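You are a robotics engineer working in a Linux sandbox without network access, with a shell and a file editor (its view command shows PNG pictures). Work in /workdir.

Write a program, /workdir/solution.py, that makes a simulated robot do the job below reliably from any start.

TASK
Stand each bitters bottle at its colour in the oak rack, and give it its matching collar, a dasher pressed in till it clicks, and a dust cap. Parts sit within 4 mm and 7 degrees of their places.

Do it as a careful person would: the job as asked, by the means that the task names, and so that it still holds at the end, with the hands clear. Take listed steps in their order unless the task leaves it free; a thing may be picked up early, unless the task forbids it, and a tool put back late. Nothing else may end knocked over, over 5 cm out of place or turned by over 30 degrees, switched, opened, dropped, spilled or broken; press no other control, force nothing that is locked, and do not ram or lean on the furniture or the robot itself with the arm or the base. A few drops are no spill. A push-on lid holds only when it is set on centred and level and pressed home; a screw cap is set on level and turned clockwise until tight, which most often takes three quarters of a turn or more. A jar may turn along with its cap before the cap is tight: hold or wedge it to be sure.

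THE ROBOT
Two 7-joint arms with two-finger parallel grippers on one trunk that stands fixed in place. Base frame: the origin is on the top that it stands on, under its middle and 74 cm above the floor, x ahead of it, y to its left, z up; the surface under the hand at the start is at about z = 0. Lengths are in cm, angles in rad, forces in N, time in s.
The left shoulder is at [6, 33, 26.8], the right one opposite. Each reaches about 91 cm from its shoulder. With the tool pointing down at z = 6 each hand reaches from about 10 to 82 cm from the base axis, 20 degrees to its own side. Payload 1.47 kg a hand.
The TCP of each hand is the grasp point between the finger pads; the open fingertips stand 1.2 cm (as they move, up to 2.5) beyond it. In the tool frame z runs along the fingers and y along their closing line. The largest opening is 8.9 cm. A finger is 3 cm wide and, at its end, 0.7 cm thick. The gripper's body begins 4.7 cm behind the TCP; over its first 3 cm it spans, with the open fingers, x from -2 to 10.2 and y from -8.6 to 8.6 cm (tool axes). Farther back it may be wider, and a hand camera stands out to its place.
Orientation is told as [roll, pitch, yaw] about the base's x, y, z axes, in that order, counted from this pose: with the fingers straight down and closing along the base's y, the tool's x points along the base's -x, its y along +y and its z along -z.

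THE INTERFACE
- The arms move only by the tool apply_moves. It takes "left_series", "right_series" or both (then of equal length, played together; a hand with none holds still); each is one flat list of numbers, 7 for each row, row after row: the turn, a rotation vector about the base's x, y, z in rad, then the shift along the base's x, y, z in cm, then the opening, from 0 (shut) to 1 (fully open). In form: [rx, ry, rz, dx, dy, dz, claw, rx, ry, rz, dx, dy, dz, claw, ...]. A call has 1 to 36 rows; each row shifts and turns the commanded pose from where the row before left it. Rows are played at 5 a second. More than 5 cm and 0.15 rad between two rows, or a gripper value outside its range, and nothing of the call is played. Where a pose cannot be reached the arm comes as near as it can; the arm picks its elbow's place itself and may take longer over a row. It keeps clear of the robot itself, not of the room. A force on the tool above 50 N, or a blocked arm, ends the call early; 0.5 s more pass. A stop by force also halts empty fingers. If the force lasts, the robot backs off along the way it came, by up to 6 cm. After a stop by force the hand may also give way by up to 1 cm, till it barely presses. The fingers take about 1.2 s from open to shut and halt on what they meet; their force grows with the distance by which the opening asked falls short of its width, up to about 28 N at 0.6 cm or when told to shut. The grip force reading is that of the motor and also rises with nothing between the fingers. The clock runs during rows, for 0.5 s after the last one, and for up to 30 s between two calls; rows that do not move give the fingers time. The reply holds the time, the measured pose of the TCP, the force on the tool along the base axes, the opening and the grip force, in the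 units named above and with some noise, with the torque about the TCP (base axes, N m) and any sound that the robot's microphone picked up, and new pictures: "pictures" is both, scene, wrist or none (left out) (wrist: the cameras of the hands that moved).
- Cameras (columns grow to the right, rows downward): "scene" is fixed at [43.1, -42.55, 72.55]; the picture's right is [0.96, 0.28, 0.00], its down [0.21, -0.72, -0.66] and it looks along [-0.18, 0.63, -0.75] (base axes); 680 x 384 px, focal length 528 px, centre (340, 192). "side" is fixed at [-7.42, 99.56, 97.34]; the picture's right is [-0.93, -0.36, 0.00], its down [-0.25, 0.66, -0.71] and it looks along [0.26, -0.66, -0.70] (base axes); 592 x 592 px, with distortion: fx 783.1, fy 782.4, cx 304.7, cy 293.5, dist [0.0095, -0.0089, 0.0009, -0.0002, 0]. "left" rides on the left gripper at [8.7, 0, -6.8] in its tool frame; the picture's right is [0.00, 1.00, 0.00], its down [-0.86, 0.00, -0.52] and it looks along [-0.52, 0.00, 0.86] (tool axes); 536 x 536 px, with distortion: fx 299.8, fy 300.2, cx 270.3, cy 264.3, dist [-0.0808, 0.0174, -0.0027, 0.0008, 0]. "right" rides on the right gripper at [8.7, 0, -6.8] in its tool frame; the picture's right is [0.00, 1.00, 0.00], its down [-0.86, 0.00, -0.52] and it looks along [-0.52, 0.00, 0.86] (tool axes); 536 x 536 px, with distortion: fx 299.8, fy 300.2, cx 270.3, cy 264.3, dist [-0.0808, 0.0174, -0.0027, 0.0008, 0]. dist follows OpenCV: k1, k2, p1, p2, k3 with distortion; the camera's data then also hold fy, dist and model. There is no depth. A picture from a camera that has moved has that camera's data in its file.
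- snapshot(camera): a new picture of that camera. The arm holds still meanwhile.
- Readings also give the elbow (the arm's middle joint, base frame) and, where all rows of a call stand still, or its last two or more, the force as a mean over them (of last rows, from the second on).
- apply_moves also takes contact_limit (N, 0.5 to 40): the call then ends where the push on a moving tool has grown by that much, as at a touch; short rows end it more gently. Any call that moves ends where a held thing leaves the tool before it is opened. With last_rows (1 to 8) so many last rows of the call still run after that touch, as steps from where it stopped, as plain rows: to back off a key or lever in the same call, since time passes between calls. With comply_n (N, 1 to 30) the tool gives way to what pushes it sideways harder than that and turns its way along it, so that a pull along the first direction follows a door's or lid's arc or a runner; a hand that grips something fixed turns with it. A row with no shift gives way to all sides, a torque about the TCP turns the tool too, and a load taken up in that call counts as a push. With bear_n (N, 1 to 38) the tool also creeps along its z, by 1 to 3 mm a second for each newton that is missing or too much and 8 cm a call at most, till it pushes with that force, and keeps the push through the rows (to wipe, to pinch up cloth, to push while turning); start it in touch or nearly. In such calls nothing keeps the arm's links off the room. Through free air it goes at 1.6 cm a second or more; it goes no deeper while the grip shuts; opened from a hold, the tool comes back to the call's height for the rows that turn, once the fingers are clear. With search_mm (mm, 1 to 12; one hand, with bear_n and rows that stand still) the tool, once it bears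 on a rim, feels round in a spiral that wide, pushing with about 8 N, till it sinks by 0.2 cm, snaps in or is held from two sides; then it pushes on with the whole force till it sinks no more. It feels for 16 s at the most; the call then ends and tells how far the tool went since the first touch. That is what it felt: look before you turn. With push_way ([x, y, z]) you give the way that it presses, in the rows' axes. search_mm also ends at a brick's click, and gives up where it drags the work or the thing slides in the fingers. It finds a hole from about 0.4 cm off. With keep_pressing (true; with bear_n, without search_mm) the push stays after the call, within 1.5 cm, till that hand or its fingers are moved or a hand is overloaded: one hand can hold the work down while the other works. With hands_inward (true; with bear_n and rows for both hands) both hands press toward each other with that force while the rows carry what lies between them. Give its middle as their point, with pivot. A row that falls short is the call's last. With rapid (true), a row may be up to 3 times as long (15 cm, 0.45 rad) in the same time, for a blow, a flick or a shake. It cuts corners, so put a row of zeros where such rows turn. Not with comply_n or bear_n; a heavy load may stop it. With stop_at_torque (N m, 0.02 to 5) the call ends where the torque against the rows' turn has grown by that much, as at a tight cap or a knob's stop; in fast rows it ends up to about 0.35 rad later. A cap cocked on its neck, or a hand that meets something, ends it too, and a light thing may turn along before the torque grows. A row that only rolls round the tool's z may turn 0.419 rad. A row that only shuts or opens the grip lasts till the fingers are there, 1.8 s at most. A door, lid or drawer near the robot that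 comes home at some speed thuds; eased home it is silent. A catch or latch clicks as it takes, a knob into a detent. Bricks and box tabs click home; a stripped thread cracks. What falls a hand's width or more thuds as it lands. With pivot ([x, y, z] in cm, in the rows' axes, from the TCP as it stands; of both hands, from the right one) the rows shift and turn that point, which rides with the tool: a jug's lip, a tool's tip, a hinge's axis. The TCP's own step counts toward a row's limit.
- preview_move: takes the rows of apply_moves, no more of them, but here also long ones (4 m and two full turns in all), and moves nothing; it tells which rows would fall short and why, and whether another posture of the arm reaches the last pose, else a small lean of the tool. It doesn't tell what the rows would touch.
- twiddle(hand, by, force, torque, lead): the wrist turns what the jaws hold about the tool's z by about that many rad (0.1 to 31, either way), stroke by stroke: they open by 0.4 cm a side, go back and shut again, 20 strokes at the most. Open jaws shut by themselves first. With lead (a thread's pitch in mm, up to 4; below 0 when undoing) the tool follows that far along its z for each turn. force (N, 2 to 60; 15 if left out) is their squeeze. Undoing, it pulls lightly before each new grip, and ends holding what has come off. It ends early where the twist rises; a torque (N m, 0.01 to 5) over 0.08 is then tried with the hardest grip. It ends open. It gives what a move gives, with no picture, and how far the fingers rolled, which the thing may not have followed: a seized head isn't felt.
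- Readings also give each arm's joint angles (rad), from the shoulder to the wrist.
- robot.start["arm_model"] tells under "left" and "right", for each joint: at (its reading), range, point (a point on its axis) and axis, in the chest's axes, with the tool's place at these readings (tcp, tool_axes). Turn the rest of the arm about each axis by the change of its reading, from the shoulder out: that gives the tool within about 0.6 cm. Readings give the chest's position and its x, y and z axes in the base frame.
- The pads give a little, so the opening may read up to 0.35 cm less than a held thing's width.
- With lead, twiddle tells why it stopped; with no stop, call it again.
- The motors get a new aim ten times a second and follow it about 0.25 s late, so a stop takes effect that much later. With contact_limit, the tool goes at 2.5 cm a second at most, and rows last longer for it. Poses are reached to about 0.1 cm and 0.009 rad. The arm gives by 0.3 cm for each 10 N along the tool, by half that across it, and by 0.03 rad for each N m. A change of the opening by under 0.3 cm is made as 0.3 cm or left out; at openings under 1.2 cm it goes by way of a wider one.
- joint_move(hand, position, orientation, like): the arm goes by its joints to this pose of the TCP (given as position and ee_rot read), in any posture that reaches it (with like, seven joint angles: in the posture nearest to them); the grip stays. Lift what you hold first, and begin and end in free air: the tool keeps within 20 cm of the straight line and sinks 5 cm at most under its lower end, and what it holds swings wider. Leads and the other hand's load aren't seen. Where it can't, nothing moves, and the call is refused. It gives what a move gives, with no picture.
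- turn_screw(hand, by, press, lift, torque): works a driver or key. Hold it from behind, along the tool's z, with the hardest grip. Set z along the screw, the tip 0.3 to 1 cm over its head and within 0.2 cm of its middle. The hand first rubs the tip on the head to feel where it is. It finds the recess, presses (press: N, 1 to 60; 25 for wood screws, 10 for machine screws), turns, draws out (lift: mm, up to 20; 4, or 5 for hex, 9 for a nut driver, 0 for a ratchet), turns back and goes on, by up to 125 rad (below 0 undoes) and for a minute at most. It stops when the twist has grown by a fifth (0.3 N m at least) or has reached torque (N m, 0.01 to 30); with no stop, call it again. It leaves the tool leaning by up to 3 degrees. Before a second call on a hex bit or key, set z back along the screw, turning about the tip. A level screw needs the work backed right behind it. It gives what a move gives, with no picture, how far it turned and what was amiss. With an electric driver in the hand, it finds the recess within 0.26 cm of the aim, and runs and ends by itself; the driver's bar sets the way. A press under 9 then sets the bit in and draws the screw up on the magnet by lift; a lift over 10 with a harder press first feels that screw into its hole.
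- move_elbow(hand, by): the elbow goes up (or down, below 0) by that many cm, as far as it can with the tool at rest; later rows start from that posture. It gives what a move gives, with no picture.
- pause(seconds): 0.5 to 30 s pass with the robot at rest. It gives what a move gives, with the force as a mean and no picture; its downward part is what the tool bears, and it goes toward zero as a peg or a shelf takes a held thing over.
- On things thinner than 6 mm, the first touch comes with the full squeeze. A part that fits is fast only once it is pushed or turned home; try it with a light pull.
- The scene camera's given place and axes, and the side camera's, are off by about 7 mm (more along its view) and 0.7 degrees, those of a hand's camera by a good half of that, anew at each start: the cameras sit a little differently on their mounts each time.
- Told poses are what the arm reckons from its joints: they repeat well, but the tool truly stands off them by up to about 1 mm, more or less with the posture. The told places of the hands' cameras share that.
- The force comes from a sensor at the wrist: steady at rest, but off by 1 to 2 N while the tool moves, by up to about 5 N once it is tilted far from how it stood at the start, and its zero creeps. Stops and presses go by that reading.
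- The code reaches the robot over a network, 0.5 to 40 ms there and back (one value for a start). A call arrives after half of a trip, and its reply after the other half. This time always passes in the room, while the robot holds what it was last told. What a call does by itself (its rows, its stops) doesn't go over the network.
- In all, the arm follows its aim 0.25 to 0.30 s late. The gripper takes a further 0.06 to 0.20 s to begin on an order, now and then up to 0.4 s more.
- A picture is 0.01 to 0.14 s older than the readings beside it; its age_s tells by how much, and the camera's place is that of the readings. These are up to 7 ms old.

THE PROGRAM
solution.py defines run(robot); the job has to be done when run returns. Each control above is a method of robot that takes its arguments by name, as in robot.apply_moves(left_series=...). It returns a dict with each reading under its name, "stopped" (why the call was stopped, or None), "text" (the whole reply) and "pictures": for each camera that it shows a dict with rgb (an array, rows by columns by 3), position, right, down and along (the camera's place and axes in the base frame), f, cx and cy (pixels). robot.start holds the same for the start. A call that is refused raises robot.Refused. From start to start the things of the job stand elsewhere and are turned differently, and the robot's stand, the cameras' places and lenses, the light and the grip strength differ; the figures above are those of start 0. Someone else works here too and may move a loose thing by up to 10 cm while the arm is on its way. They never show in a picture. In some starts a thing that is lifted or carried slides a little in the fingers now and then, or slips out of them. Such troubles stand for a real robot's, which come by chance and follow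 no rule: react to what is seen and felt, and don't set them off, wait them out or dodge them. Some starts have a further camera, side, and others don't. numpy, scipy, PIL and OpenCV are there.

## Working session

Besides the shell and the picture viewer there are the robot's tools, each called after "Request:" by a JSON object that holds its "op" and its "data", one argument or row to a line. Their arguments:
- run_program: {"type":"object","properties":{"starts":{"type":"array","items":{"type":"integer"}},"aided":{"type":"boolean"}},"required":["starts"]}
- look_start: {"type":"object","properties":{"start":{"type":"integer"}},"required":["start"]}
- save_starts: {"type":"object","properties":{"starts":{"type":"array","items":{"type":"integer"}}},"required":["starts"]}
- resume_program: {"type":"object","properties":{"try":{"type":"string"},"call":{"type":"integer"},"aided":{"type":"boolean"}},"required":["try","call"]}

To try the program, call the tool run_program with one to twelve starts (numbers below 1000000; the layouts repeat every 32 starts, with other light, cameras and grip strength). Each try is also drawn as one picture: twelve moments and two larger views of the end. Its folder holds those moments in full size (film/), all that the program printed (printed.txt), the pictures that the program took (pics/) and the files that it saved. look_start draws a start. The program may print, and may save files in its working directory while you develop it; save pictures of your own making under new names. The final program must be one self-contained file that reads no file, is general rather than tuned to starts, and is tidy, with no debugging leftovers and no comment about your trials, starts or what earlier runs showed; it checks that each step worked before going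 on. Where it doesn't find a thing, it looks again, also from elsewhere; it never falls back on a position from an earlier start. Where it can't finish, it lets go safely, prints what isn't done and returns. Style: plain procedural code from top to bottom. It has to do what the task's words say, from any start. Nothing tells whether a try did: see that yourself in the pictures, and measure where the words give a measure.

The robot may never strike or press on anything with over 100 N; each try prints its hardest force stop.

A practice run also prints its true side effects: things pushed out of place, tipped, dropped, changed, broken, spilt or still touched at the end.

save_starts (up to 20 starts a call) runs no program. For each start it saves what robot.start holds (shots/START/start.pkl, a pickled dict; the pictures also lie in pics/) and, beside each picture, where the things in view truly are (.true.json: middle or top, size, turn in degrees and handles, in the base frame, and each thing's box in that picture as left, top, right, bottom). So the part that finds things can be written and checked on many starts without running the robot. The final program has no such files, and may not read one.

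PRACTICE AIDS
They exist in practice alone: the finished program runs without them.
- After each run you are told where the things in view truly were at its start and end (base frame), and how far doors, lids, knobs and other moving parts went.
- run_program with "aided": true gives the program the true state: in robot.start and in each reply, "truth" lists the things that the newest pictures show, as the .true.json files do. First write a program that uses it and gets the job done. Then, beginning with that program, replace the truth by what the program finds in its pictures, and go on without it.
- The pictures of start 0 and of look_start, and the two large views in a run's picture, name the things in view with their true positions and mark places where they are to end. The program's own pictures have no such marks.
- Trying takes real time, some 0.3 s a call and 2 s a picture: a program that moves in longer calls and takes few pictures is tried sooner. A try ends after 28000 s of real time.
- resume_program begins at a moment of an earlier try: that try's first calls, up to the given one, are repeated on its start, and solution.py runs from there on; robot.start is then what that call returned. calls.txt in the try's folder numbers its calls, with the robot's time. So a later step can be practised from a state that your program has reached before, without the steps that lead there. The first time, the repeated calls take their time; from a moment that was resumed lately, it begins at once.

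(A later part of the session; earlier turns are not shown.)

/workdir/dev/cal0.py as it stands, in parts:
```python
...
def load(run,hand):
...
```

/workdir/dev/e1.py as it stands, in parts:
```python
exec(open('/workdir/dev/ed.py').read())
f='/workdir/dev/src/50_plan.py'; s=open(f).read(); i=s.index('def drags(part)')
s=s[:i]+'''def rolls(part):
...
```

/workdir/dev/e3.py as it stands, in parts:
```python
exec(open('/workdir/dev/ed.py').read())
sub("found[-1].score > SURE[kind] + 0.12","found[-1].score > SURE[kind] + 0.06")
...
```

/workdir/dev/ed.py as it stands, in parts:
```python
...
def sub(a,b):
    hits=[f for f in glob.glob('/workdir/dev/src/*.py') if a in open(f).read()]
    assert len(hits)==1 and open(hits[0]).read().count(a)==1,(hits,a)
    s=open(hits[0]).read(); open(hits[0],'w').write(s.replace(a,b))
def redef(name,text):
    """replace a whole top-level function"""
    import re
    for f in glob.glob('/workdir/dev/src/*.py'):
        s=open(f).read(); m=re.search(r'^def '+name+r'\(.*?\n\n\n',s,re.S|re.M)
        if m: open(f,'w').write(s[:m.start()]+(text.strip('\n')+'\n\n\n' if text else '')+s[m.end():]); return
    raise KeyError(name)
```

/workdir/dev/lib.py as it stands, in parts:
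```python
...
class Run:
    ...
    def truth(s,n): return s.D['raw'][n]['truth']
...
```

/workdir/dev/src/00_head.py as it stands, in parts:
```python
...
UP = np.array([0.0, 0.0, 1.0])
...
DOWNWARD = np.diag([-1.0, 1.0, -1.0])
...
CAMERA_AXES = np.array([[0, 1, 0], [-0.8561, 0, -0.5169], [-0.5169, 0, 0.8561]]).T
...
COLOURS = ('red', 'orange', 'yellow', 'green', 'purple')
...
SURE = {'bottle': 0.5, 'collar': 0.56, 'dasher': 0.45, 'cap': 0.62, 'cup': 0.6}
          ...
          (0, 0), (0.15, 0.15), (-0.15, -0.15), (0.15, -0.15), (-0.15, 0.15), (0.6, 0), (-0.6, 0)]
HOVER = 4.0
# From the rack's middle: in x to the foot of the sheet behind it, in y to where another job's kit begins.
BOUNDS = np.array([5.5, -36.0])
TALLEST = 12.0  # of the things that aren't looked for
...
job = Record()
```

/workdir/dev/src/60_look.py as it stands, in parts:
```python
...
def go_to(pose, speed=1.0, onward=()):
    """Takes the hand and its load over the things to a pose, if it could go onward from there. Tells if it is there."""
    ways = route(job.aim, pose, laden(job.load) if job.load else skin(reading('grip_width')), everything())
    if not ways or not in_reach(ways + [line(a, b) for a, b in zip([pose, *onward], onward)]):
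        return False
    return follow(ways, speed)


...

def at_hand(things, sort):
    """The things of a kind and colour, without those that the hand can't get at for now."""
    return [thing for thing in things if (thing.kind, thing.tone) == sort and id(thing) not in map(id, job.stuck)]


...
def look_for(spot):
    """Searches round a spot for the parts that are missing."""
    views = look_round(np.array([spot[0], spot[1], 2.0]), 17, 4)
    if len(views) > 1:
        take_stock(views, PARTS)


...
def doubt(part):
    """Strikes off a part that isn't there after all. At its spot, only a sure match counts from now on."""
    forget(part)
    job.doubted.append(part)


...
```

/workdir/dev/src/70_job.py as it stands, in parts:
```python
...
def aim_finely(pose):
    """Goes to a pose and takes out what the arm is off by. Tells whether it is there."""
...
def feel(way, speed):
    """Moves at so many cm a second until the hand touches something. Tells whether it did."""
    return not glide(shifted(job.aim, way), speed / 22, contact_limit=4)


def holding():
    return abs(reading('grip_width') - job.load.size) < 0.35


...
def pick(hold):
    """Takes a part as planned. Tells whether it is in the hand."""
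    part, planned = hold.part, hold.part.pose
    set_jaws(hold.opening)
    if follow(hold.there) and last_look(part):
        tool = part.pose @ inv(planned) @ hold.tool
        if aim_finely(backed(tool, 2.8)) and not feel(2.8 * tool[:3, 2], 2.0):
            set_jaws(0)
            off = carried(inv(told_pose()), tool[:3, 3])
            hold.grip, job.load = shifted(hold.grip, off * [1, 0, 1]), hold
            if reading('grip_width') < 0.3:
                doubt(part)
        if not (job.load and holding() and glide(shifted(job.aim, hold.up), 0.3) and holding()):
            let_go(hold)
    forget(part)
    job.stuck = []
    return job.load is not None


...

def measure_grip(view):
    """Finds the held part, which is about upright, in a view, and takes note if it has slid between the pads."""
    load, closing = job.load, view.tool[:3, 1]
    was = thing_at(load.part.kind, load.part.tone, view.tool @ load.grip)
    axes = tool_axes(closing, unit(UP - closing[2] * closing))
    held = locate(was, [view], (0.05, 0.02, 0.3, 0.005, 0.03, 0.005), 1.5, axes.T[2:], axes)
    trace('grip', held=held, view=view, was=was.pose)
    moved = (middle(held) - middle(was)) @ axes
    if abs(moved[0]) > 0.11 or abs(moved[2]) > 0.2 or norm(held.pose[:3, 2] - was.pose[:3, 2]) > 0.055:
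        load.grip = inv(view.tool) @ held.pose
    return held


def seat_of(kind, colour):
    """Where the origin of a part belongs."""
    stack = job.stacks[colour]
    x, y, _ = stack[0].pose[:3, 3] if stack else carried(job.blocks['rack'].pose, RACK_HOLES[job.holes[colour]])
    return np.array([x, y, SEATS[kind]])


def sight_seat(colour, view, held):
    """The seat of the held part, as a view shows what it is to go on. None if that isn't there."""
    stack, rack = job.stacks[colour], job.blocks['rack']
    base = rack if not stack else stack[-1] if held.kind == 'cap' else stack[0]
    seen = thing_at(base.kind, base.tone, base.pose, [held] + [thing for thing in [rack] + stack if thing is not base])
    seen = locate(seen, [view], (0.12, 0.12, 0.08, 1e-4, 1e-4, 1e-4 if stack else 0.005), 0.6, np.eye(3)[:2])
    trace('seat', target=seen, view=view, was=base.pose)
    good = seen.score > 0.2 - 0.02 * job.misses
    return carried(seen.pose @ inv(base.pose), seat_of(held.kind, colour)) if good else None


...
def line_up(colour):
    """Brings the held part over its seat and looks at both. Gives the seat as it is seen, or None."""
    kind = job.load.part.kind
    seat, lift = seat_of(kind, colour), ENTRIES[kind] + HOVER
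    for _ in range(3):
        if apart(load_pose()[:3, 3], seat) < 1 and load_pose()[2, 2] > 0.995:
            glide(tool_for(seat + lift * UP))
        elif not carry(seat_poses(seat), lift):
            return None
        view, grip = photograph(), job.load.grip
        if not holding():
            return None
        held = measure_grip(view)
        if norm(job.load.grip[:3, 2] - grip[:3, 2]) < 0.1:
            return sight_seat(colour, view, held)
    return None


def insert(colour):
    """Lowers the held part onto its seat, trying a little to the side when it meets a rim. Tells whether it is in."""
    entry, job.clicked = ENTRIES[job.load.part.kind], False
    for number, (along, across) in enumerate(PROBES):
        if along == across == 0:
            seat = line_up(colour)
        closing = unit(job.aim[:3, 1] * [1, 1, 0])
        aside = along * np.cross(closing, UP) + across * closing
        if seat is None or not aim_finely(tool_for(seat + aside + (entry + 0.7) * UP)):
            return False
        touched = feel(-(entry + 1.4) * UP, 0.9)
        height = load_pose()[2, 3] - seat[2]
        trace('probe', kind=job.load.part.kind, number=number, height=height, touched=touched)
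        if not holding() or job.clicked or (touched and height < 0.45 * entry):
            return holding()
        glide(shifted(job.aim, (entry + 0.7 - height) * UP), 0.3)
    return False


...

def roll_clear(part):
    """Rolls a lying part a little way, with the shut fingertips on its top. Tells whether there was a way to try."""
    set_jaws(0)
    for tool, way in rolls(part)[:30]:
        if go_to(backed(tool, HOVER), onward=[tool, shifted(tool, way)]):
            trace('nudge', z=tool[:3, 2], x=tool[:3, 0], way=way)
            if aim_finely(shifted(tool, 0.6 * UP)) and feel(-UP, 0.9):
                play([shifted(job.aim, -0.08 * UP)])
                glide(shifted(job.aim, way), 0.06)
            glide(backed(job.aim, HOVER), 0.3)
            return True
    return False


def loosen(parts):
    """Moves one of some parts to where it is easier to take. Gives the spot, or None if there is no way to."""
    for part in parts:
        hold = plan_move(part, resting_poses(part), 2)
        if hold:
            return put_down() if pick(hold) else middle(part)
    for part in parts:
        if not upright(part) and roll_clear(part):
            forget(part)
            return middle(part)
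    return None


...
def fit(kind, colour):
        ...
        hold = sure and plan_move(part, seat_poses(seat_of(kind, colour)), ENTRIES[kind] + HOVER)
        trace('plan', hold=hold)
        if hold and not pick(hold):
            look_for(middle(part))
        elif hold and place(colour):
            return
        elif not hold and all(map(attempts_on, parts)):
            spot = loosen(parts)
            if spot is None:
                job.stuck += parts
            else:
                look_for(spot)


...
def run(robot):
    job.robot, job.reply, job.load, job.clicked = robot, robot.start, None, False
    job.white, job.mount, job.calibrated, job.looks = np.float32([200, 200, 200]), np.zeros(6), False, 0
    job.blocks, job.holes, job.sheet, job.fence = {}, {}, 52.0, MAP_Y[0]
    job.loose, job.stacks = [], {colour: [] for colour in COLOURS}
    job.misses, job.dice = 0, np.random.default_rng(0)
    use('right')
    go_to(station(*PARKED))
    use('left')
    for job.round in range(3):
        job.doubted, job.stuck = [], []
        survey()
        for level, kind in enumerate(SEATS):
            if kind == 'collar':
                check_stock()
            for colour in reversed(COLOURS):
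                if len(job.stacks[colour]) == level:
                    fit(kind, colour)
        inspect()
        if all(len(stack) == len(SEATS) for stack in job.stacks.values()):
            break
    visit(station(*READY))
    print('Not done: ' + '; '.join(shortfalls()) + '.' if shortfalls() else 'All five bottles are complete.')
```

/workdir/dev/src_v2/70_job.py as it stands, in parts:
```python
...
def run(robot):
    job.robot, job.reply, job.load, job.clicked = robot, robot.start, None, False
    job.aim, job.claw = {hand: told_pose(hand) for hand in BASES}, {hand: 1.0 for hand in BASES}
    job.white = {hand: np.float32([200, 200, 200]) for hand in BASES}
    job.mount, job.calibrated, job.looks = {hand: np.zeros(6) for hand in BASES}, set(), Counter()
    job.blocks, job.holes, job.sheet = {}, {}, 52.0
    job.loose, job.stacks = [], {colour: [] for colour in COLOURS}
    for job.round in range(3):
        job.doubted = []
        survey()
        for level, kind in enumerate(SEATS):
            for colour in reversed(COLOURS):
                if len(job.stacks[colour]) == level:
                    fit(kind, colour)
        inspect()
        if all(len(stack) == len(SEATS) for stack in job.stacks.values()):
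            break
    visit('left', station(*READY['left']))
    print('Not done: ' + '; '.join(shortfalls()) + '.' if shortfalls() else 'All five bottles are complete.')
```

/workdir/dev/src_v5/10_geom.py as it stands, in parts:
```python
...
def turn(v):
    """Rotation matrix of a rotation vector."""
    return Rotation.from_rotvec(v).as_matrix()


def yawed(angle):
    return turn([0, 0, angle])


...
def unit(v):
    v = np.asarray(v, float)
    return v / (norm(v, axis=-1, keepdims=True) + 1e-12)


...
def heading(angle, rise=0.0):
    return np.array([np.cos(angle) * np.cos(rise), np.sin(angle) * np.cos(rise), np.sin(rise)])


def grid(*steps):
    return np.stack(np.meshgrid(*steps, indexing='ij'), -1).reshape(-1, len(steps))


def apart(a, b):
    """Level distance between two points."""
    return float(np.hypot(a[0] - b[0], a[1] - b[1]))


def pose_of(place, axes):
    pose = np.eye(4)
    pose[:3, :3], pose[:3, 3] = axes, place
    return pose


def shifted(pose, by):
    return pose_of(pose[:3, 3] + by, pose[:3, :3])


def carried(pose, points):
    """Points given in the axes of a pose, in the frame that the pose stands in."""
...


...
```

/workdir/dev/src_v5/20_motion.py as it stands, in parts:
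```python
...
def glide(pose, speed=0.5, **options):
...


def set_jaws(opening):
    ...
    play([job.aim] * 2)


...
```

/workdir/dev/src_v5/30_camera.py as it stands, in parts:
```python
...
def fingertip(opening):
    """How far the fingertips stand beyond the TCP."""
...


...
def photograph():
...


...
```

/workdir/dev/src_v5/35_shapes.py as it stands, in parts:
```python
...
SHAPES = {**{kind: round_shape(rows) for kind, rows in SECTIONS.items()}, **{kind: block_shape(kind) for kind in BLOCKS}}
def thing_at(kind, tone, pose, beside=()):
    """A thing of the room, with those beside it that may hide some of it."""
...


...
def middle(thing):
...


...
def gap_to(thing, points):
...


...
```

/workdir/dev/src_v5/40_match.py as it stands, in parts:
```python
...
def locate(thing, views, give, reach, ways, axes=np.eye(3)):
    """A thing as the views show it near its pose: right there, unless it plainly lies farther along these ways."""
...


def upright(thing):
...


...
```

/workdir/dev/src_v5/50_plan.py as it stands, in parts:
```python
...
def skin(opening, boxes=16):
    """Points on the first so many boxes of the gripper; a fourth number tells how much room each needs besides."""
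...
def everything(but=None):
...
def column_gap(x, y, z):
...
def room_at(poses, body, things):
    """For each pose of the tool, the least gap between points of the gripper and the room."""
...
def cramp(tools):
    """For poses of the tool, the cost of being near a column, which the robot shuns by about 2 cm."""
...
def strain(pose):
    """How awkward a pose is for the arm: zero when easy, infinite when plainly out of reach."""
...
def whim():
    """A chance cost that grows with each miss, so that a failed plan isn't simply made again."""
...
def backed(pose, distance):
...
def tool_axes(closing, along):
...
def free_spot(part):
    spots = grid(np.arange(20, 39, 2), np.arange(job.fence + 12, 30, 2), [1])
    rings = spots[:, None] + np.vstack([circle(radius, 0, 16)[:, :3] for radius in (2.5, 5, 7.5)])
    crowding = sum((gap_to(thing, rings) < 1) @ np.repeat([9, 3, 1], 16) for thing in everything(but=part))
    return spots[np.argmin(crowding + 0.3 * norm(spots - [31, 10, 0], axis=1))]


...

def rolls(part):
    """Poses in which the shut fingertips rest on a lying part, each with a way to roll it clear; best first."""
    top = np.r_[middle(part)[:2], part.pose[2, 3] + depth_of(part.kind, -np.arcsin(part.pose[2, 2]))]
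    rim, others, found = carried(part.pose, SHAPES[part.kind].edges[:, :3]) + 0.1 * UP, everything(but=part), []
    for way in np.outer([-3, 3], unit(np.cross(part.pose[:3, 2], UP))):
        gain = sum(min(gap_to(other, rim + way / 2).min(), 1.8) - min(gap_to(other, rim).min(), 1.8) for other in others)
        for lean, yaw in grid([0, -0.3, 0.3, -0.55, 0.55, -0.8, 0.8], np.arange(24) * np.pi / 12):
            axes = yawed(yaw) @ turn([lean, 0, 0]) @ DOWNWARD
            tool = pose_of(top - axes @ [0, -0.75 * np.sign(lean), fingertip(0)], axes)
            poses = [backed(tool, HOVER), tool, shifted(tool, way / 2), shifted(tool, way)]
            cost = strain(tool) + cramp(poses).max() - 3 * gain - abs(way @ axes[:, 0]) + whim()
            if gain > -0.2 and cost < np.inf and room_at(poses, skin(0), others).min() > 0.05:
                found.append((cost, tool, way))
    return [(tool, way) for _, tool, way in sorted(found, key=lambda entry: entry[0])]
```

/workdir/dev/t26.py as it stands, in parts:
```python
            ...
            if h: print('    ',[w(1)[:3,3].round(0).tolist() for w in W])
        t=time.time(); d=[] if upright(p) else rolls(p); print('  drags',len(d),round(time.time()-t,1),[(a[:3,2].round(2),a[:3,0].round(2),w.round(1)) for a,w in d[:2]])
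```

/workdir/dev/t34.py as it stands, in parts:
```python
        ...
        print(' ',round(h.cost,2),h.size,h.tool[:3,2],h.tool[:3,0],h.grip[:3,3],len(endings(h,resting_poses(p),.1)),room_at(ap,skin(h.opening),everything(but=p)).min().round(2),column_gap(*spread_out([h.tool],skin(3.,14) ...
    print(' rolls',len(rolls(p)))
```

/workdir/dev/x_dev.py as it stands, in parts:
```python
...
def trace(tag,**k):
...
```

```bash
cd /workdir/dev; cat > t35.py <<'E'
exec(open('/workdir/dev/lib.py').read())
rows=[]
for run in sorted(glob.glob('/workdir/runs/01[5-9]_start*')):
    name=run.split('/')[-1]
    try: R=Run(name)
    except Exception: continue
    for e in R.D['ev']:
        if e[0]!='grip': continue
        _,n,kind,tone,pose,was,beside=e; T=R.truth(n)
        if not T or kind=='dasher': continue
        m=[x for x in T if kind in x['name'].split()[-1] and (tone not in COLOURS or tone in x['name'])]
        c=carried(was,SHAPES[kind].middle); h=carried(pose,SHAPES[kind].middle)
        if not m: continue
        x=min(m,key=lambda x:norm(c-x['centre']))
        if norm(c-x['centre'])>2.5: continue
        r=R.D['raw'][n]; p=r['picture']; A=np.array([p['right'],p['down'],p['along']]).T@CAMERA_AXES.T; cl=A[:,1]; ax=tool_axes(cl,unit(UP-cl[2]*cl))
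        rows.append((name,n,kind,(np.array(x['centre'])-c)@ax,(h-c)@ax,x['tilt'],np.degrees(np.arccos(pose[2,2].clip(-1,1)))))
for kind in ('bottle','collar','cap'):
    Q=[r for r in rows if r[2]==kind]; t=np.array([r[3] for r in Q]); m=np.array([r[4] for r in Q])
    print(kind,len(Q),'true mean',t.mean(0).round(2),'sd',t.std(0).round(2),'max',abs(t).max(0).round(2),'| meas err mean',(m-t).mean(0).round(2),'sd',(m-t).std(0).round(2))
    for r in Q:
        if abs(r[3]).max()>.28 or abs(r[4]-r[3]).max()>.25 or r[5]>2: print('   ',r[0],r[1],'true',r[3].round(2),'meas',r[4].round(2),'tilt',r[5],round(r[6],1))
E
python3 t35.py
```

```text
bottle 160 true mean [-0. -0. -0.] sd [0.05 0.05 0.07] max [0.15 0.15 0.55] | meas err mean [ 0.01  0.   -0.01] sd [0.05 0.04 0.06]
    018_start17 11 true [-0.04  0.03 -0.37] meas [-0.01  0.01 -0.18] tilt 0 0.6
    019_start22 11 true [ 0.02 -0.01 -0.55] meas [-0.01  0.01 -0.17] tilt 0 0.0
collar 161 true mean [0.01 0.   0.01] sd [0.05 0.04 0.04] max [0.16 0.13 0.13] | meas err mean [ 0. -0. -0.] sd [0.05 0.04 0.05]
    016_start11 49 true [ 0.02  0.01 -0.02] meas [-0.03 -0.   -0.09] tilt 179 0.0
    016_start24 32 true [ 0.07 -0.01  0.04] meas [ 0.01 -0.    0.05] tilt 180 0.0
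    016_start46 56 true [0.05 0.01 0.05] meas [ 0.01 -0.    0.04] tilt 180 0.0
    017_start11 40 true [-0.02 -0.09  0.01] meas [ 0.01  0.   -0.03] tilt 180 0.3
    017_start11 46 true [-0.08  0.03 -0.1 ] meas [-0.01  0.   -0.1 ] tilt 177 0.9
    017_start9 38 true [-0.06  0.03 -0.04] meas [-0.   -0.   -0.06] tilt 179 0.7
    018_start19 29 true [-0.06  0.01 -0.03] meas [-0.   -0.   -0.14] tilt 180 0.0
    018_start19 41 true [0.01 0.07 0.01] meas [ 0.01 -0.    0.02] tilt 179 0.2
    019_start26 35 true [-0.04 -0.03 -0.03] meas [0.01 0.01 0.01] tilt 180 0.9
    019_start29 48 true [0.02 0.01 0.02] meas [ 0.    0.   -0.01] tilt 179 1.0
cap 154 true mean [-0.02 -0.    0.01] sd [0.05 0.04 0.04] max [0.16 0.15 0.16] | meas err mean [ 0.02 -0.   -0.01] sd [0.05 0.04 0.09]
    017_start48 117 true [-0.03 -0.01 -0.1 ] meas [ 0. -0.  0.] tilt 3 0.6
    019_start20 56 true [-0.1   0.    0.04] meas [-0.    0.   -0.28] tilt 0 0.0
    019_start26 71 true [0.05 0.09 0.04] meas [-0.01  0.   -0.93] tilt 0 0.0
```

```bash
cd /workdir/dev; cat > e4.py <<'E'
exec(open('/workdir/dev/ed.py').read())
f='/workdir/dev/src/50_plan.py'; s=open(f).read(); i=s.index('def rolls(part)')
s=s[:i]+'''def freedom(points, things):
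    """How well a part with these points lies in the open."""
    return (sum(min(gap_to(thing, points + 0.1 * UP).min(), 1.8) for thing in things)
            + min(column_gap(*points.T).min(), 7) - 0.15 * apart(points.mean(0), OPEN_SPOT))


def shoves(part):
    """Poses of the shut fingertips, each with a way to push a part clear from behind or to roll it; best first."""
    rim, others = carried(part.pose, SHAPES[part.kind].edges[:, :3]), everything(but=part)
    axis, centre, moves, found = part.pose[:3, 2], middle(part) * [1, 1, 0], [], []
    for bearing in np.arctan2(axis[1], axis[0]) + np.arange(8) * np.pi / 4:
        behind = centre + (((rim - centre) @ heading(bearing)).min() - 1.9) * heading(bearing)
        moves.append((behind + (rim[:, 2].min() + 0.4) * UP, bearing, 5.0, 4.5))
        if not upright(part) and abs(heading(bearing) @ axis) < 0.1:
            moves.append((centre + rim[:, 2].max() * UP, bearing, 3.0, 1.5))
    for spot, bearing, travel, shift in moves:
        ahead = heading(bearing)
        gain = np.mean([freedom(rim + share * shift * ahead, others) for share in (0.5, 1)]) - freedom(rim, others)
        for yaw, lean, aside in grid([0, np.pi], np.arange(-3, 4) * 0.3, [-0.4, 0, 0.4]) if gain > 0 else ():
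            axes = yawed(bearing + yaw) @ turn([lean, 0, 0]) @ DOWNWARD
            tool = pose_of(spot + aside * np.cross(ahead, UP) - axes @ [0, -0.75 * np.sign(lean), fingertip(0)], axes)
            poses = [backed(tool, HOVER), *(shifted(tool, share * travel * ahead) for share in (0, 0.3, 0.6, 1))]
            cost = strain(tool) + 2 * cramp(poses).max() + abs(aside) - 2 * gain + whim()
            if cost < np.inf and room_at(poses, skin(0), others).min() > 0.05:
                found.append((cost, tool, travel * ahead))
    return [(tool, way) for _, tool, way in sorted(found, key=lambda entry: entry[0])]


'''
open(f,'w').write(s)
sub("norm(spots - [31, 10, 0], axis=1)","norm(spots - OPEN_SPOT, axis=1)")
sub("HOVER = 4.0\n","HOVER = 4.0\nOPEN_SPOT = (31, 10, 0)  # where the hand has the most freedom\n")
redef('roll_clear','''
def shove(part):
    """Pushes or rolls a part a little way with the shut fingertips. Tells whether there was a way to try."""
    set_jaws(0)
    for tool, way in shoves(part)[:40]:
        if go_to(backed(tool, HOVER), onward=[tool, shifted(tool, way)]):
            trace('nudge', at=tool[:3, 3], z=tool[:3, 2], x=tool[:3, 0], way=way)
            if aim_finely(shifted(tool, 0.6 * UP)):
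                feel(-0.8 * UP, 0.9)
                glide(shifted(job.aim, way), 0.06, contact_limit=12)
            glide(backed(job.aim, HOVER), 0.3)
            return True
    return False
''')
sub("if not upright(part) and roll_clear(part):","if part.kind != 'bottle' and shove(part):")
sub("""            if spot is None:
                job.stuck += parts
            else:
                look_for(spot)
""","""            if spot is not None:
                look_for(spot)
            elif part.score < SURE[kind]:
                doubt(part)
            else:
                return
""")
redef('at_hand','''
def of_sort(things, sort):
    """The things of a kind and colour."""
    return [thing for thing in things if (thing.kind, thing.tone) == sort]
''')
import re
for f in glob.glob('/workdir/dev/src/*.py'):
    s=open(f).read(); open(f,'w').write(s.replace('at_hand(','of_sort('))
sub("    job.stuck = []\n    return job.load","    return job.load")
sub("job.doubted, job.stuck = [], []","job.doubted = []")
redef('measure_grip','''
def in_hand(view):
    """The held part where it was when a view was taken."""
    return thing_at(job.load.part.kind, job.load.part.tone, view.tool @ job.load.grip)


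def measure_grip(view):
    """Finds the held part, which is about upright, in a view, and takes note if it has slid between the pads."""
    was, closing = in_hand(view), view.tool[:3, 1]
    axes = tool_axes(closing, unit(UP - closing[2] * closing))
    held = locate(was, [view], (0.05, 0.02, 0.3, 0.005, 0.03, 0.005), 1.0, axes.T[2:], axes)
    trace('grip', held=held, view=view, was=was.pose)
    moved, tilted = abs((middle(held) - middle(was)) @ axes), norm(held.pose[:3, 2] - was.pose[:3, 2])
    if held.score > 0.45 and (moved[0] > 0.11 or moved[2] > 0.2 or tilted > 0.055):
        job.load.grip = inv(view.tool) @ held.pose
''')
redef('sight_seat','''
def sight_seat(colour, view):
    """The seat of the held part, as a view shows what it is to go on. None if it doesn't show that."""
    stack, rack, held = job.stacks[colour], job.blocks['rack'], in_hand(view)
    base = rack if not stack else stack[-1] if held.kind == 'cap' else stack[0]
    seen = thing_at(base.kind, base.tone, base.pose, [held] + [thing for thing in [rack] + stack if thing is not base])
    seen = locate(seen, [view], (0.12, 0.12, 0.08, 1e-4, 1e-4, 1e-4 if stack else 0.005), 0.6, np.eye(3)[:2])
    trace('seat', target=seen, view=view, was=base.pose)
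    good = seen.score > 0.24 - 0.025 * job.misses
    return carried(seen.pose @ inv(base.pose), seat_of(held.kind, colour)) if good else None


def look_past_load():
    """A picture from a little to the side, where the held part doesn't hide what is under it."""
    here = job.aim
    go_to(shifted(here, 3 * UP + 4 * here[:3, :3] @ CAMERA_AXES[:, 1]), 0.7)
    view = photograph()
    go_to(here, 0.7)
    return view
''')
sub("""        held = measure_grip(view)
        if norm(job.load.grip[:3, 2] - grip[:3, 2]) < 0.1:
            return sight_seat(colour, view, held)
""","""        measure_grip(view)
        if norm(job.load.grip[:3, 2] - grip[:3, 2]) < 0.1:
            seen = sight_seat(colour, view)
            return sight_seat(colour, look_past_load()) if seen is None else seen
""")
sub("""        touched = feel(-(entry + 1.4) * UP, 0.9)
""","""        touched = feel(-(entry + 2) * UP, 0.9)
""")
sub("""        if not holding() or job.clicked or (touched and height < 0.45 * entry):
            return holding()
""","""        if not holding() or not touched or job.clicked or height < 0.45 * entry:
            return holding() and (touched or job.clicked)
""")
E
python3 e4.py; sed -i 's/len(rolls(p))/len(shoves(p)),[(a[:3,3].round(1),a[:3,2].round(2),w.round(1)) for a,w in shoves(p)[:3]]/' t34.py; python3 t34.py | grep rolls; sed -i 's/d=\[\] if upright(p) else rolls(p)/d=shoves(p)/' t26.py; python3 t26.py | grep drags | sed 's/array//g'
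```

```text
 rolls 9 [(array([15. , 29.3,  3.9]), array([-0.2 ,  0.76, -0.62]), array([2.9, 0.8, 0. ])), (array([15. , 29.3,  3.9]), array([-0.2 ,  0.76, -0.62]), array([2.9, 0.8, 0. ])), (array([14.9, 29.7,  3.9]), array([-0.2 ,  0.76, -0.62]), array([2.9, 0.8, 0. ]))]
 rolls 9 [(array([15. , 29.3,  3.9]), array([-0.2 ,  0.76, -0.62]), array([2.9, 0.8, 0. ])), (array([15. , 29.3,  3.9]), array([-0.2 ,  0.76, -0.62]), array([2.9, 0.8, 0. ])), (array([14.9, 29.7,  3.9]), array([-0.2 ,  0.76, -0.62]), array([2.9, 0.8, 0. ]))]
  drags 12 0.1 [(([-0.55,  0.14, -0.83]), ([-0.24, -0.97,  0.  ]), ([-1.2, -4.9,  0. ])), (([-0.55,  0.14, -0.83]), ([0.24, 0.97, 0.  ]), ([-1.2, -4.9,  0. ]))]
  drags 18 0.2 [(([-0.27, -0.5 , -0.83]), ([ 0.88, -0.48,  0.  ]), ([-2.6,  1.4,  0. ])), (([-0.27, -0.5 , -0.83]), ([-0.88,  0.48,  0.  ]), ([-2.6,  1.4,  0. ]))]
  drags 0 0.1 []
  drags 13 0.3 [(([-0.54,  0.18, -0.83]), ([0.32, 0.95, 0.  ]), ([1. , 2.8, 0. ])), (([-0.54,  0.18, -0.83]), ([-0.32, -0.95,  0.  ]), ([1. , 2.8, 0. ]))]
  drags 20 0.2 [(([-0.77,  0.13, -0.62]), ([-0.17, -0.99,  0.  ]), ([0.5, 3. , 0. ])), (([-0.77,  0.13, -0.62]), ([0.17, 0.99, 0.  ]), ([0.5, 3. , 0. ]))]
  drags 18 0.2 [(([-0.56,  0.02, -0.83]), ([-0.04, -1.  ,  0.  ]), ([-0.1, -3. ,  0. ])), (([-0.56,  0.02, -0.83]), ([0.04, 1.  , 0.  ]), ([-0.1, -3. ,  0. ]))]
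  drags 14 0.1 [(([ 0.45, -0.64, -0.62]), ([0.82, 0.58, 0.  ]), ([4.1, 2.9, 0. ])), (([-0.33,  0.46, -0.83]), ([0.82, 0.58, 0.  ]), ([4.1, 2.9, 0. ]))]
  drags 94 0.2 [(([-0.03,  0.29, -0.96]), ([0.99, 0.1 , 0.  ]), ([-5. , -0.5,  0. ])), (([-0.03,  0.29, -0.96]), ([-0.99, -0.1 ,  0.  ]), ([-5. , -0.5,  0. ]))]
```

```bash
cd /workdir/dev && wc -l src/* && cat src/00_head.py src/10_geom.py src/20_motion.py
```

```text
  108 src/00_head.py
   66 src/10_geom.py
  112 src/20_motion.py
  133 src/30_camera.py
  108 src/35_shapes.py
  181 src/40_match.py
  101 src/45_find.py
  249 src/50_plan.py
  175 src/60_look.py
  341 src/70_job.py
 1574 total
"""Builds the bitters set: bottles into the rack, then collars, dashers and dust caps.

Lengths are in cm, angles in rad, forces in N. A pose is a 4 x 4 matrix in the base frame. All parts
are round, so a part is told by the place of its origin and by its axis, which points up once it is fitted.
"""
from collections import Counter
from functools import lru_cache
from types import SimpleNamespace as Record

import cv2
import numpy as np
from numpy.linalg import inv, norm
from scipy.optimize import least_squares, linear_sum_assignment
from scipy.spatial.transform import Rotation

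UP = np.array([0.0, 0.0, 1.0])

# The robot.
BASES = {'left': np.array([6.0, 33.0, 0.0]), 'right': np.array([6.0, -33.0, 0.0])}
DOWNWARD = np.diag([-1.0, 1.0, -1.0])
OPENING = 8.89
CAMERA_PLACE = np.array([8.7, 0.0, -6.8])
CAMERA_AXES = np.array([[0, 1, 0], [-0.8561, 0, -0.5169], [-0.5169, 0, 0.8561]]).T

# Places for a hand as x, y, z, pitch and yaw. The right one is parked; the left one does the work.
PARKED = (32, -40, 34, 0, -1.0)
READY = (31, 16, 30, 0, np.pi - 0.6)
POSTURE = [0.6, -0.6, 0, 2.4, 0, 1.35, 0]  # of the arm when ready
SURVEY = [(34, 46, 24, 0.5, -0.5), (32, 44, 24, 0, -1.6), (37, 34, 20, 0, -3.0), (37, 14, 22, 0, -3.3),
          (30, 8, 24, 0, -4.6), (32, -4, 26, 0.3, -4.0), (22, 2, 28, 0.5, -2.2), (40, 6, 26, 0.5, -1.3),
          (38, 24, 24, 0.5, -1.0), (27, 30, 20, 0.2, -1.2)]
CORNERS = [(37, 26), (37, 6), (20, 16), (20, 46), (38, 48), (28, -10), (10, -2), (48, -8), (6, 50)]

# Colours: hue and its tolerance in degrees, then the ranges of saturation and of brightness (white is 1).
COLOURS = ('red', 'orange', 'yellow', 'green', 'purple')
TONES = {'red': (2, 10, 0.45, 2, 0.45, 9), 'orange': (26, 7, 0.54, 2, 0.5, 9), 'yellow': (52, 11, 0.42, 2, 0.45, 9),
         'green': (120, 28, 0.25, 2, 0.25, 9), 'purple': (270, 22, 0.25, 2, 0.25, 9),
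         'black': (0, 999, -1, 0.24, -1, 0.45), 'cork': (31, 11, 0.22, 0.62, 0.45, 9),
         'copper': (15, 11, 0.3, 2, 0.55, 9), 'oak': (28, 8, 0.3, 0.56, 0.62, 9), 'pale': (0, 999, -1, 0.15, 0.8, 9)}

# Round things by the corners of their section (radius, height). The letters tell what a picture shows there:
# r a rim at the corner, w an outline of the wall up to the next corner, p the thing's colour on that wall.
SECTIONS = {
    'bottle': [(0, 0, ''), (2, 0, 'w'), (2, 2.65, 'rwp'), (2, 6.15, 'rw'), (2, 6.9, ''), (1.7, 7.45, ''),
               (0.98, 7.95, 'w'), (0.98, 10.4, 'r'), (0.7, 10.4, 'r'), (0.6, 8, ''), (0, 8, '')],
    'collar': [(1.12, 0, 'rp'), (1.45, 0, 'rwp'), (1.45, 1.3, 'rp'), (1.12, 1.3, 'r')],
    'dasher': [(0, -1.18, 'p'), (0.48, -1.18, 'rwp'), (0.56, -0.6, 'wp'), (0.56, 0, ''), (1.3, 0, 'rw'),
               (1.3, 0.95, 'r'), (0.29, 0.95, 'w'), (0.29, 2.4, ''), (0.15, 2.65, 'r'), (0, 2.65, '')],
    'cap': [(0.45, 0, 'p'), (0.85, 0, 'rwp'), (0.85, 2.05, 'r'), (0.68, 2.2, 'rp'), (0, 2.2, ''), (0, 1.9, ''),
            (0.45, 1.9, '')],
    'cup': [(0, 0, ''), (2.5, 0, 'rwp'), (2.88, 9.35, 'r'), (0, 9.35, '')]}
# The rises of the axis at which they can come to rest.
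RESTS = {'bottle': (np.pi / 2, 0), 'collar': (np.pi / 2, 0, 0.7), 'dasher': (np.pi / 2, 0, 0.6, -0.6),
         'cap': (np.pi / 2, 0), 'cup': (np.pi / 2,)}

# The rack and the board that the dashers stand in, with the middles of their holes and labels.
BLOCKS = {'rack': np.array([34, 8.5, 3.4]), 'board': np.array([30, 15.5, 1.8])}
RACK_HOLES = np.array([[6.6 * k, 0.87, 3.4] for k in range(-2, 3)])
RACK_LABELS = np.array([[6.6 * k, -2.9, 3.4] for k in range(-2, 3)])
BOARD_HOLES = np.array([[6.0 * k, 0, 1.8] for k in range(-2, 3)])

# How much a pose may give when it is fitted to pictures: along x, y, z and about them.
STANDING = (1, 1, 0.01, 1e-4, 1e-4, 1e-4)
LYING = (1, 1, 0.1, 0.1, 0.1, 0.3)
FLAT = (1, 1, 0.01, 1e-4, 1e-4, 0.1)

# How a kind is looked for: by what (None is its colour), at which heights, how broad a patch, how far round
# the patch.
SEARCHES = {'bottle': (None, (2.5, 4.4), 1.0, 1.8), 'collar': (None, (1.0, 2.8, 4.4), 0.7, 1.2),
            'dasher': ('busy', (1.3, 3.1), 0.6, 1.0), 'cap': (None, (1.0, 2.8, 4.4), 0.35, 1.0),
            'cup': (None, (6.0,), 1.6, 2.0)}
# The agreement with the pictures from which a thing may be there, and from which it surely is.
LIKELY = {'bottle': 0.35, 'collar': 0.35, 'dasher': 0.24, 'cap': 0.45, 'cup': 0.4}
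SEATED = {'bottle': 0.33, 'collar': 0.36, 'dasher': 0.2, 'cap': 0.43}
SURE = {'bottle': 0.5, 'collar': 0.56, 'dasher': 0.45, 'cap': 0.62, 'cup': 0.6}

# What is to be found, by kind and colour.
PART_TONES = {'dasher': 'cork', 'cap': 'black'}
PARTS = {**{(kind, colour): 1 for kind in ('bottle', 'collar') for colour in COLOURS},
         **{sort: 5 for sort in reversed(PART_TONES.items())}}
CUPS = {('cup', 'copper'): 3}

# Handling. Where the pads may go: the width there, and from where to where along the axis.
GRIPS = {'bottle': [(2.04, 8.2, 10.4), (4.0, 3.0, 6.6)], 'collar': [(2.9, 0, 1.3)], 'dasher': [(2.6, 0, 0.95)],
         'cap': [(1.7, 0.7, 2.1)]}
SEATS = {'bottle': 1.2, 'collar': 9.25, 'dasher': 11.6, 'cap': 12.55}  # heights of the fitted parts' origins
ENTRIES = {'bottle': 2.2, 'collar': 2.35, 'dasher': 1.18, 'cap': 1.7}  # how far above that they begin to go in
SLACK = {'bottle': 0.0, 'collar': 0.4, 'dasher': 0.15, 'cap': 0.25}  # how far above it they may be let go
LAY_DOWN = {'bottle': (np.pi / 2,), 'collar': (np.pi / 2, 0), 'dasher': (0,), 'cap': (np.pi / 2, 0, -0.6)}
# Where a part is tried when it meets a rim: along the pads, where the camera tells least, and across them.
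PROBES = [(0, 0), (0.15, 0), (-0.15, 0), (0.3, 0), (-0.3, 0), (0, 0), (0, 0.13), (0, -0.13), (0.45, 0), (-0.45, 0),
          (0, 0), (0.15, 0.15), (-0.15, -0.15), (0.15, -0.15), (-0.15, 0.15), (0.6, 0), (-0.6, 0)]
HOVER = 4.0
OPEN_SPOT = (31, 10, 0)  # where the hand has the most freedom
# From the rack's middle: in x to the foot of the sheet behind it, in y to where another job's kit begins.
BOUNDS = np.array([5.5, -36.0])
TALLEST = 12.0  # of the things that aren't looked for
# The arms' bases and the mast between them: x, y, radius, and how much wider they are at shoulder height.
COLUMNS = [(6, 33, 5.5, 4.5), (6, -33, 5.5, 4.5), (-1, 0, 6.5, 0)]

SIGHT = np.geomspace(0.1, 8, 16)  # steps along a line of sight
FAR = 3.0  # gaps are reckoned up to this
CELL = 0.25  # of the maps of the table
MAP_X, MAP_Y = np.arange(0, 58, CELL), np.arange(-28, 68, CELL)

job = Record()


# ---------------------------------------------------------------- geometry


def turn(v):
    """Rotation matrix of a rotation vector."""
    return Rotation.from_rotvec(v).as_matrix()


def yawed(angle):
    return turn([0, 0, angle])


def turn_between(new, old):
    """Rotation vector that takes the axes old to the axes new."""
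    return Rotation.from_matrix(new @ old.T).as_rotvec()


def unit(v):
    v = np.asarray(v, float)
    return v / (norm(v, axis=-1, keepdims=True) + 1e-12)


def swing(a, b):
    """The shortest rotation vector that takes direction a to direction b."""
    across = np.cross(a, b)
    if norm(across) < 1e-6 and np.dot(a, b) < 0:
        return np.pi * unit(np.cross(a, [0.6, 0.8, 0.01]))
    return unit(across) * np.arctan2(norm(across), np.dot(a, b))


def axes_along(axis):
    return turn(swing(UP, axis))


def heading(angle, rise=0.0):
    return np.array([np.cos(angle) * np.cos(rise), np.sin(angle) * np.cos(rise), np.sin(rise)])


def grid(*steps):
    return np.stack(np.meshgrid(*steps, indexing='ij'), -1).reshape(-1, len(steps))


def apart(a, b):
    """Level distance between two points."""
    return float(np.hypot(a[0] - b[0], a[1] - b[1]))


def pose_of(place, axes):
    pose = np.eye(4)
    pose[:3, :3], pose[:3, 3] = axes, place
    return pose


def shifted(pose, by):
    return pose_of(pose[:3, 3] + by, pose[:3, :3])


def carried(pose, points):
    """Points given in the axes of a pose, in the frame that the pose stands in."""
    return np.asarray(points) @ pose[:3, :3].T + pose[:3, 3]


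def station(x, y, z, pitch, yaw):
    return pose_of([x, y, z], yawed(yaw) @ turn([0, pitch, 0]) @ DOWNWARD)


# ---------------------------------------------------------------- moving the hand


def reading(name):
    return job.reply[f'{job.hand}_{name}']


def told_pose():
    return pose_of(reading('position'), Rotation.from_euler('xyz', reading('ee_rot')).as_matrix() @ DOWNWARD)


def use(hand):
    """Makes a hand the one that moves."""
    job.hand, job.base = hand, BASES[hand]
    job.aim, job.claw = told_pose(), 1.0


def round_base(pose):
    """A pose as the arm has it: bearing, radius, height, two angles of lean, and the spin of the wrist."""
    x, y, z = pose[:3, 3] - job.base
    bearing = np.arctan2(y, x)
    axes = yawed(-bearing) @ pose[:3, :3] @ DOWNWARD
    lean = swing(UP, axes[:, 2])
    level = turn(-lean) @ axes
    return np.array([bearing, np.hypot(x, y), z, *lean[:2], np.arctan2(-level[1, 0], level[0, 0]) % (2 * np.pi)])


def line(start, end):
    """The straight way between two poses, as a function of 0 to 1."""
    spin, shift = turn_between(end[:3, :3], start[:3, :3]), end[:3, 3] - start[:3, 3]
    return lambda t: pose_of(start[:3, 3] + t * shift, turn(t * spin) @ start[:3, :3])


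def arc(start, end):
    """The way between two poses round the arm's base. The tool straightens up between two different leans."""
    first, last = round_base(start), round_base(end)
    if not 0.6 < first[5] < 2 * np.pi - 0.6 and np.allclose(start[:3, :3], job.aim[:3, :3], atol=0.02):
        wrist = reading('joint angles')[6] * np.sign(job.base[1])
        first[5] += 2 * np.pi * np.round((np.pi - wrist - first[5]) / (2 * np.pi))

    def pose_at(t):
        bearing, radius, z, lean_x, lean_y, spin = first + t * (last - first)
        if norm(last[3:5] - first[3:5]) > 0.5:
            lean_x, lean_y = abs(2 * t - 1) * (first if t < 0.5 else last)[3:5]
        axes = yawed(bearing) @ turn([lean_x, lean_y, 0]) @ yawed(-spin) @ DOWNWARD
        return pose_of(job.base + radius * heading(bearing) + z * UP, axes)
    return pose_at


def rows_through(start, poses):
    return np.array([[*turn_between(b[:3, :3], a[:3, :3]), *(b[:3, 3] - a[:3, 3])]
                     for a, b in zip([start] + poses, poses)])


def length(way):
    """How many rows a way takes at full speed."""
    rows = rows_through(way(0), [way(t) for t in np.arange(1, 9) / 8])
    return 8 * max(norm(rows[:, :3], axis=1).max() / 0.135, norm(rows[:, 3:], axis=1).max() / 4.4)


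def paced(way, speed):
    """The poses of a way, one for each row, with a gentle start and stop."""
    count = int(length(way) / speed) + 3
    steps = np.minimum(1, np.minimum(np.arange(1, count + 1), np.arange(count, 0, -1)) / 2.5)
    return [way(t) for t in np.cumsum(steps) / steps.sum()]


def series(poses):
    rows = rows_through(job.aim, poses)
    return {job.hand + '_series': np.c_[rows, np.full(len(rows), job.claw)].ravel().tolist()}


def play(poses, **options):
    """Sends the hand through poses. Tells whether it came to the last one."""
    for first in range(0, len(poses), 36):
        batch = poses[first:first + 36]
        try:
            job.reply = job.robot.apply_moves(**series(batch), **options)
        except job.robot.Refused:
            return False
        job.aim = batch[-1]
        job.clicked |= any(text.startswith('heard') and ('snap' in text or 'click' in text)
                           for text in job.reply['text'].splitlines())
        if job.reply['stopped'] or norm(told_pose()[:3, 3] - batch[-1][:3, 3]) > 0.6:
            job.aim = told_pose()
            return False
    return True


def follow(ways, speed=1.0, **options):
    return play([pose for way in ways if length(way) > 1e-3 for pose in paced(way, speed)] + [ways[-1](1)], **options)


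def glide(pose, speed=0.5, **options):
    return follow([line(job.aim, pose)], speed, **options)


def set_jaws(opening):
    job.claw = float(np.clip(opening / OPENING, 0, 1))
    play([job.aim] * 2)


def in_reach(ways):
    """Asks the robot whether the hand can follow these ways from where it is."""
    shares = [max(1, round(min(length(way) / 2.5, 34 / len(ways)))) for way in ways]
    poses = [way(step / count) for way, count in zip(ways, shares) for step in range(1, count + 1)]
    try:
        return job.hand + ' hand would fall short' not in job.robot.preview_move(**series(poses[:36]))
    except job.robot.Refused:
        return False
```

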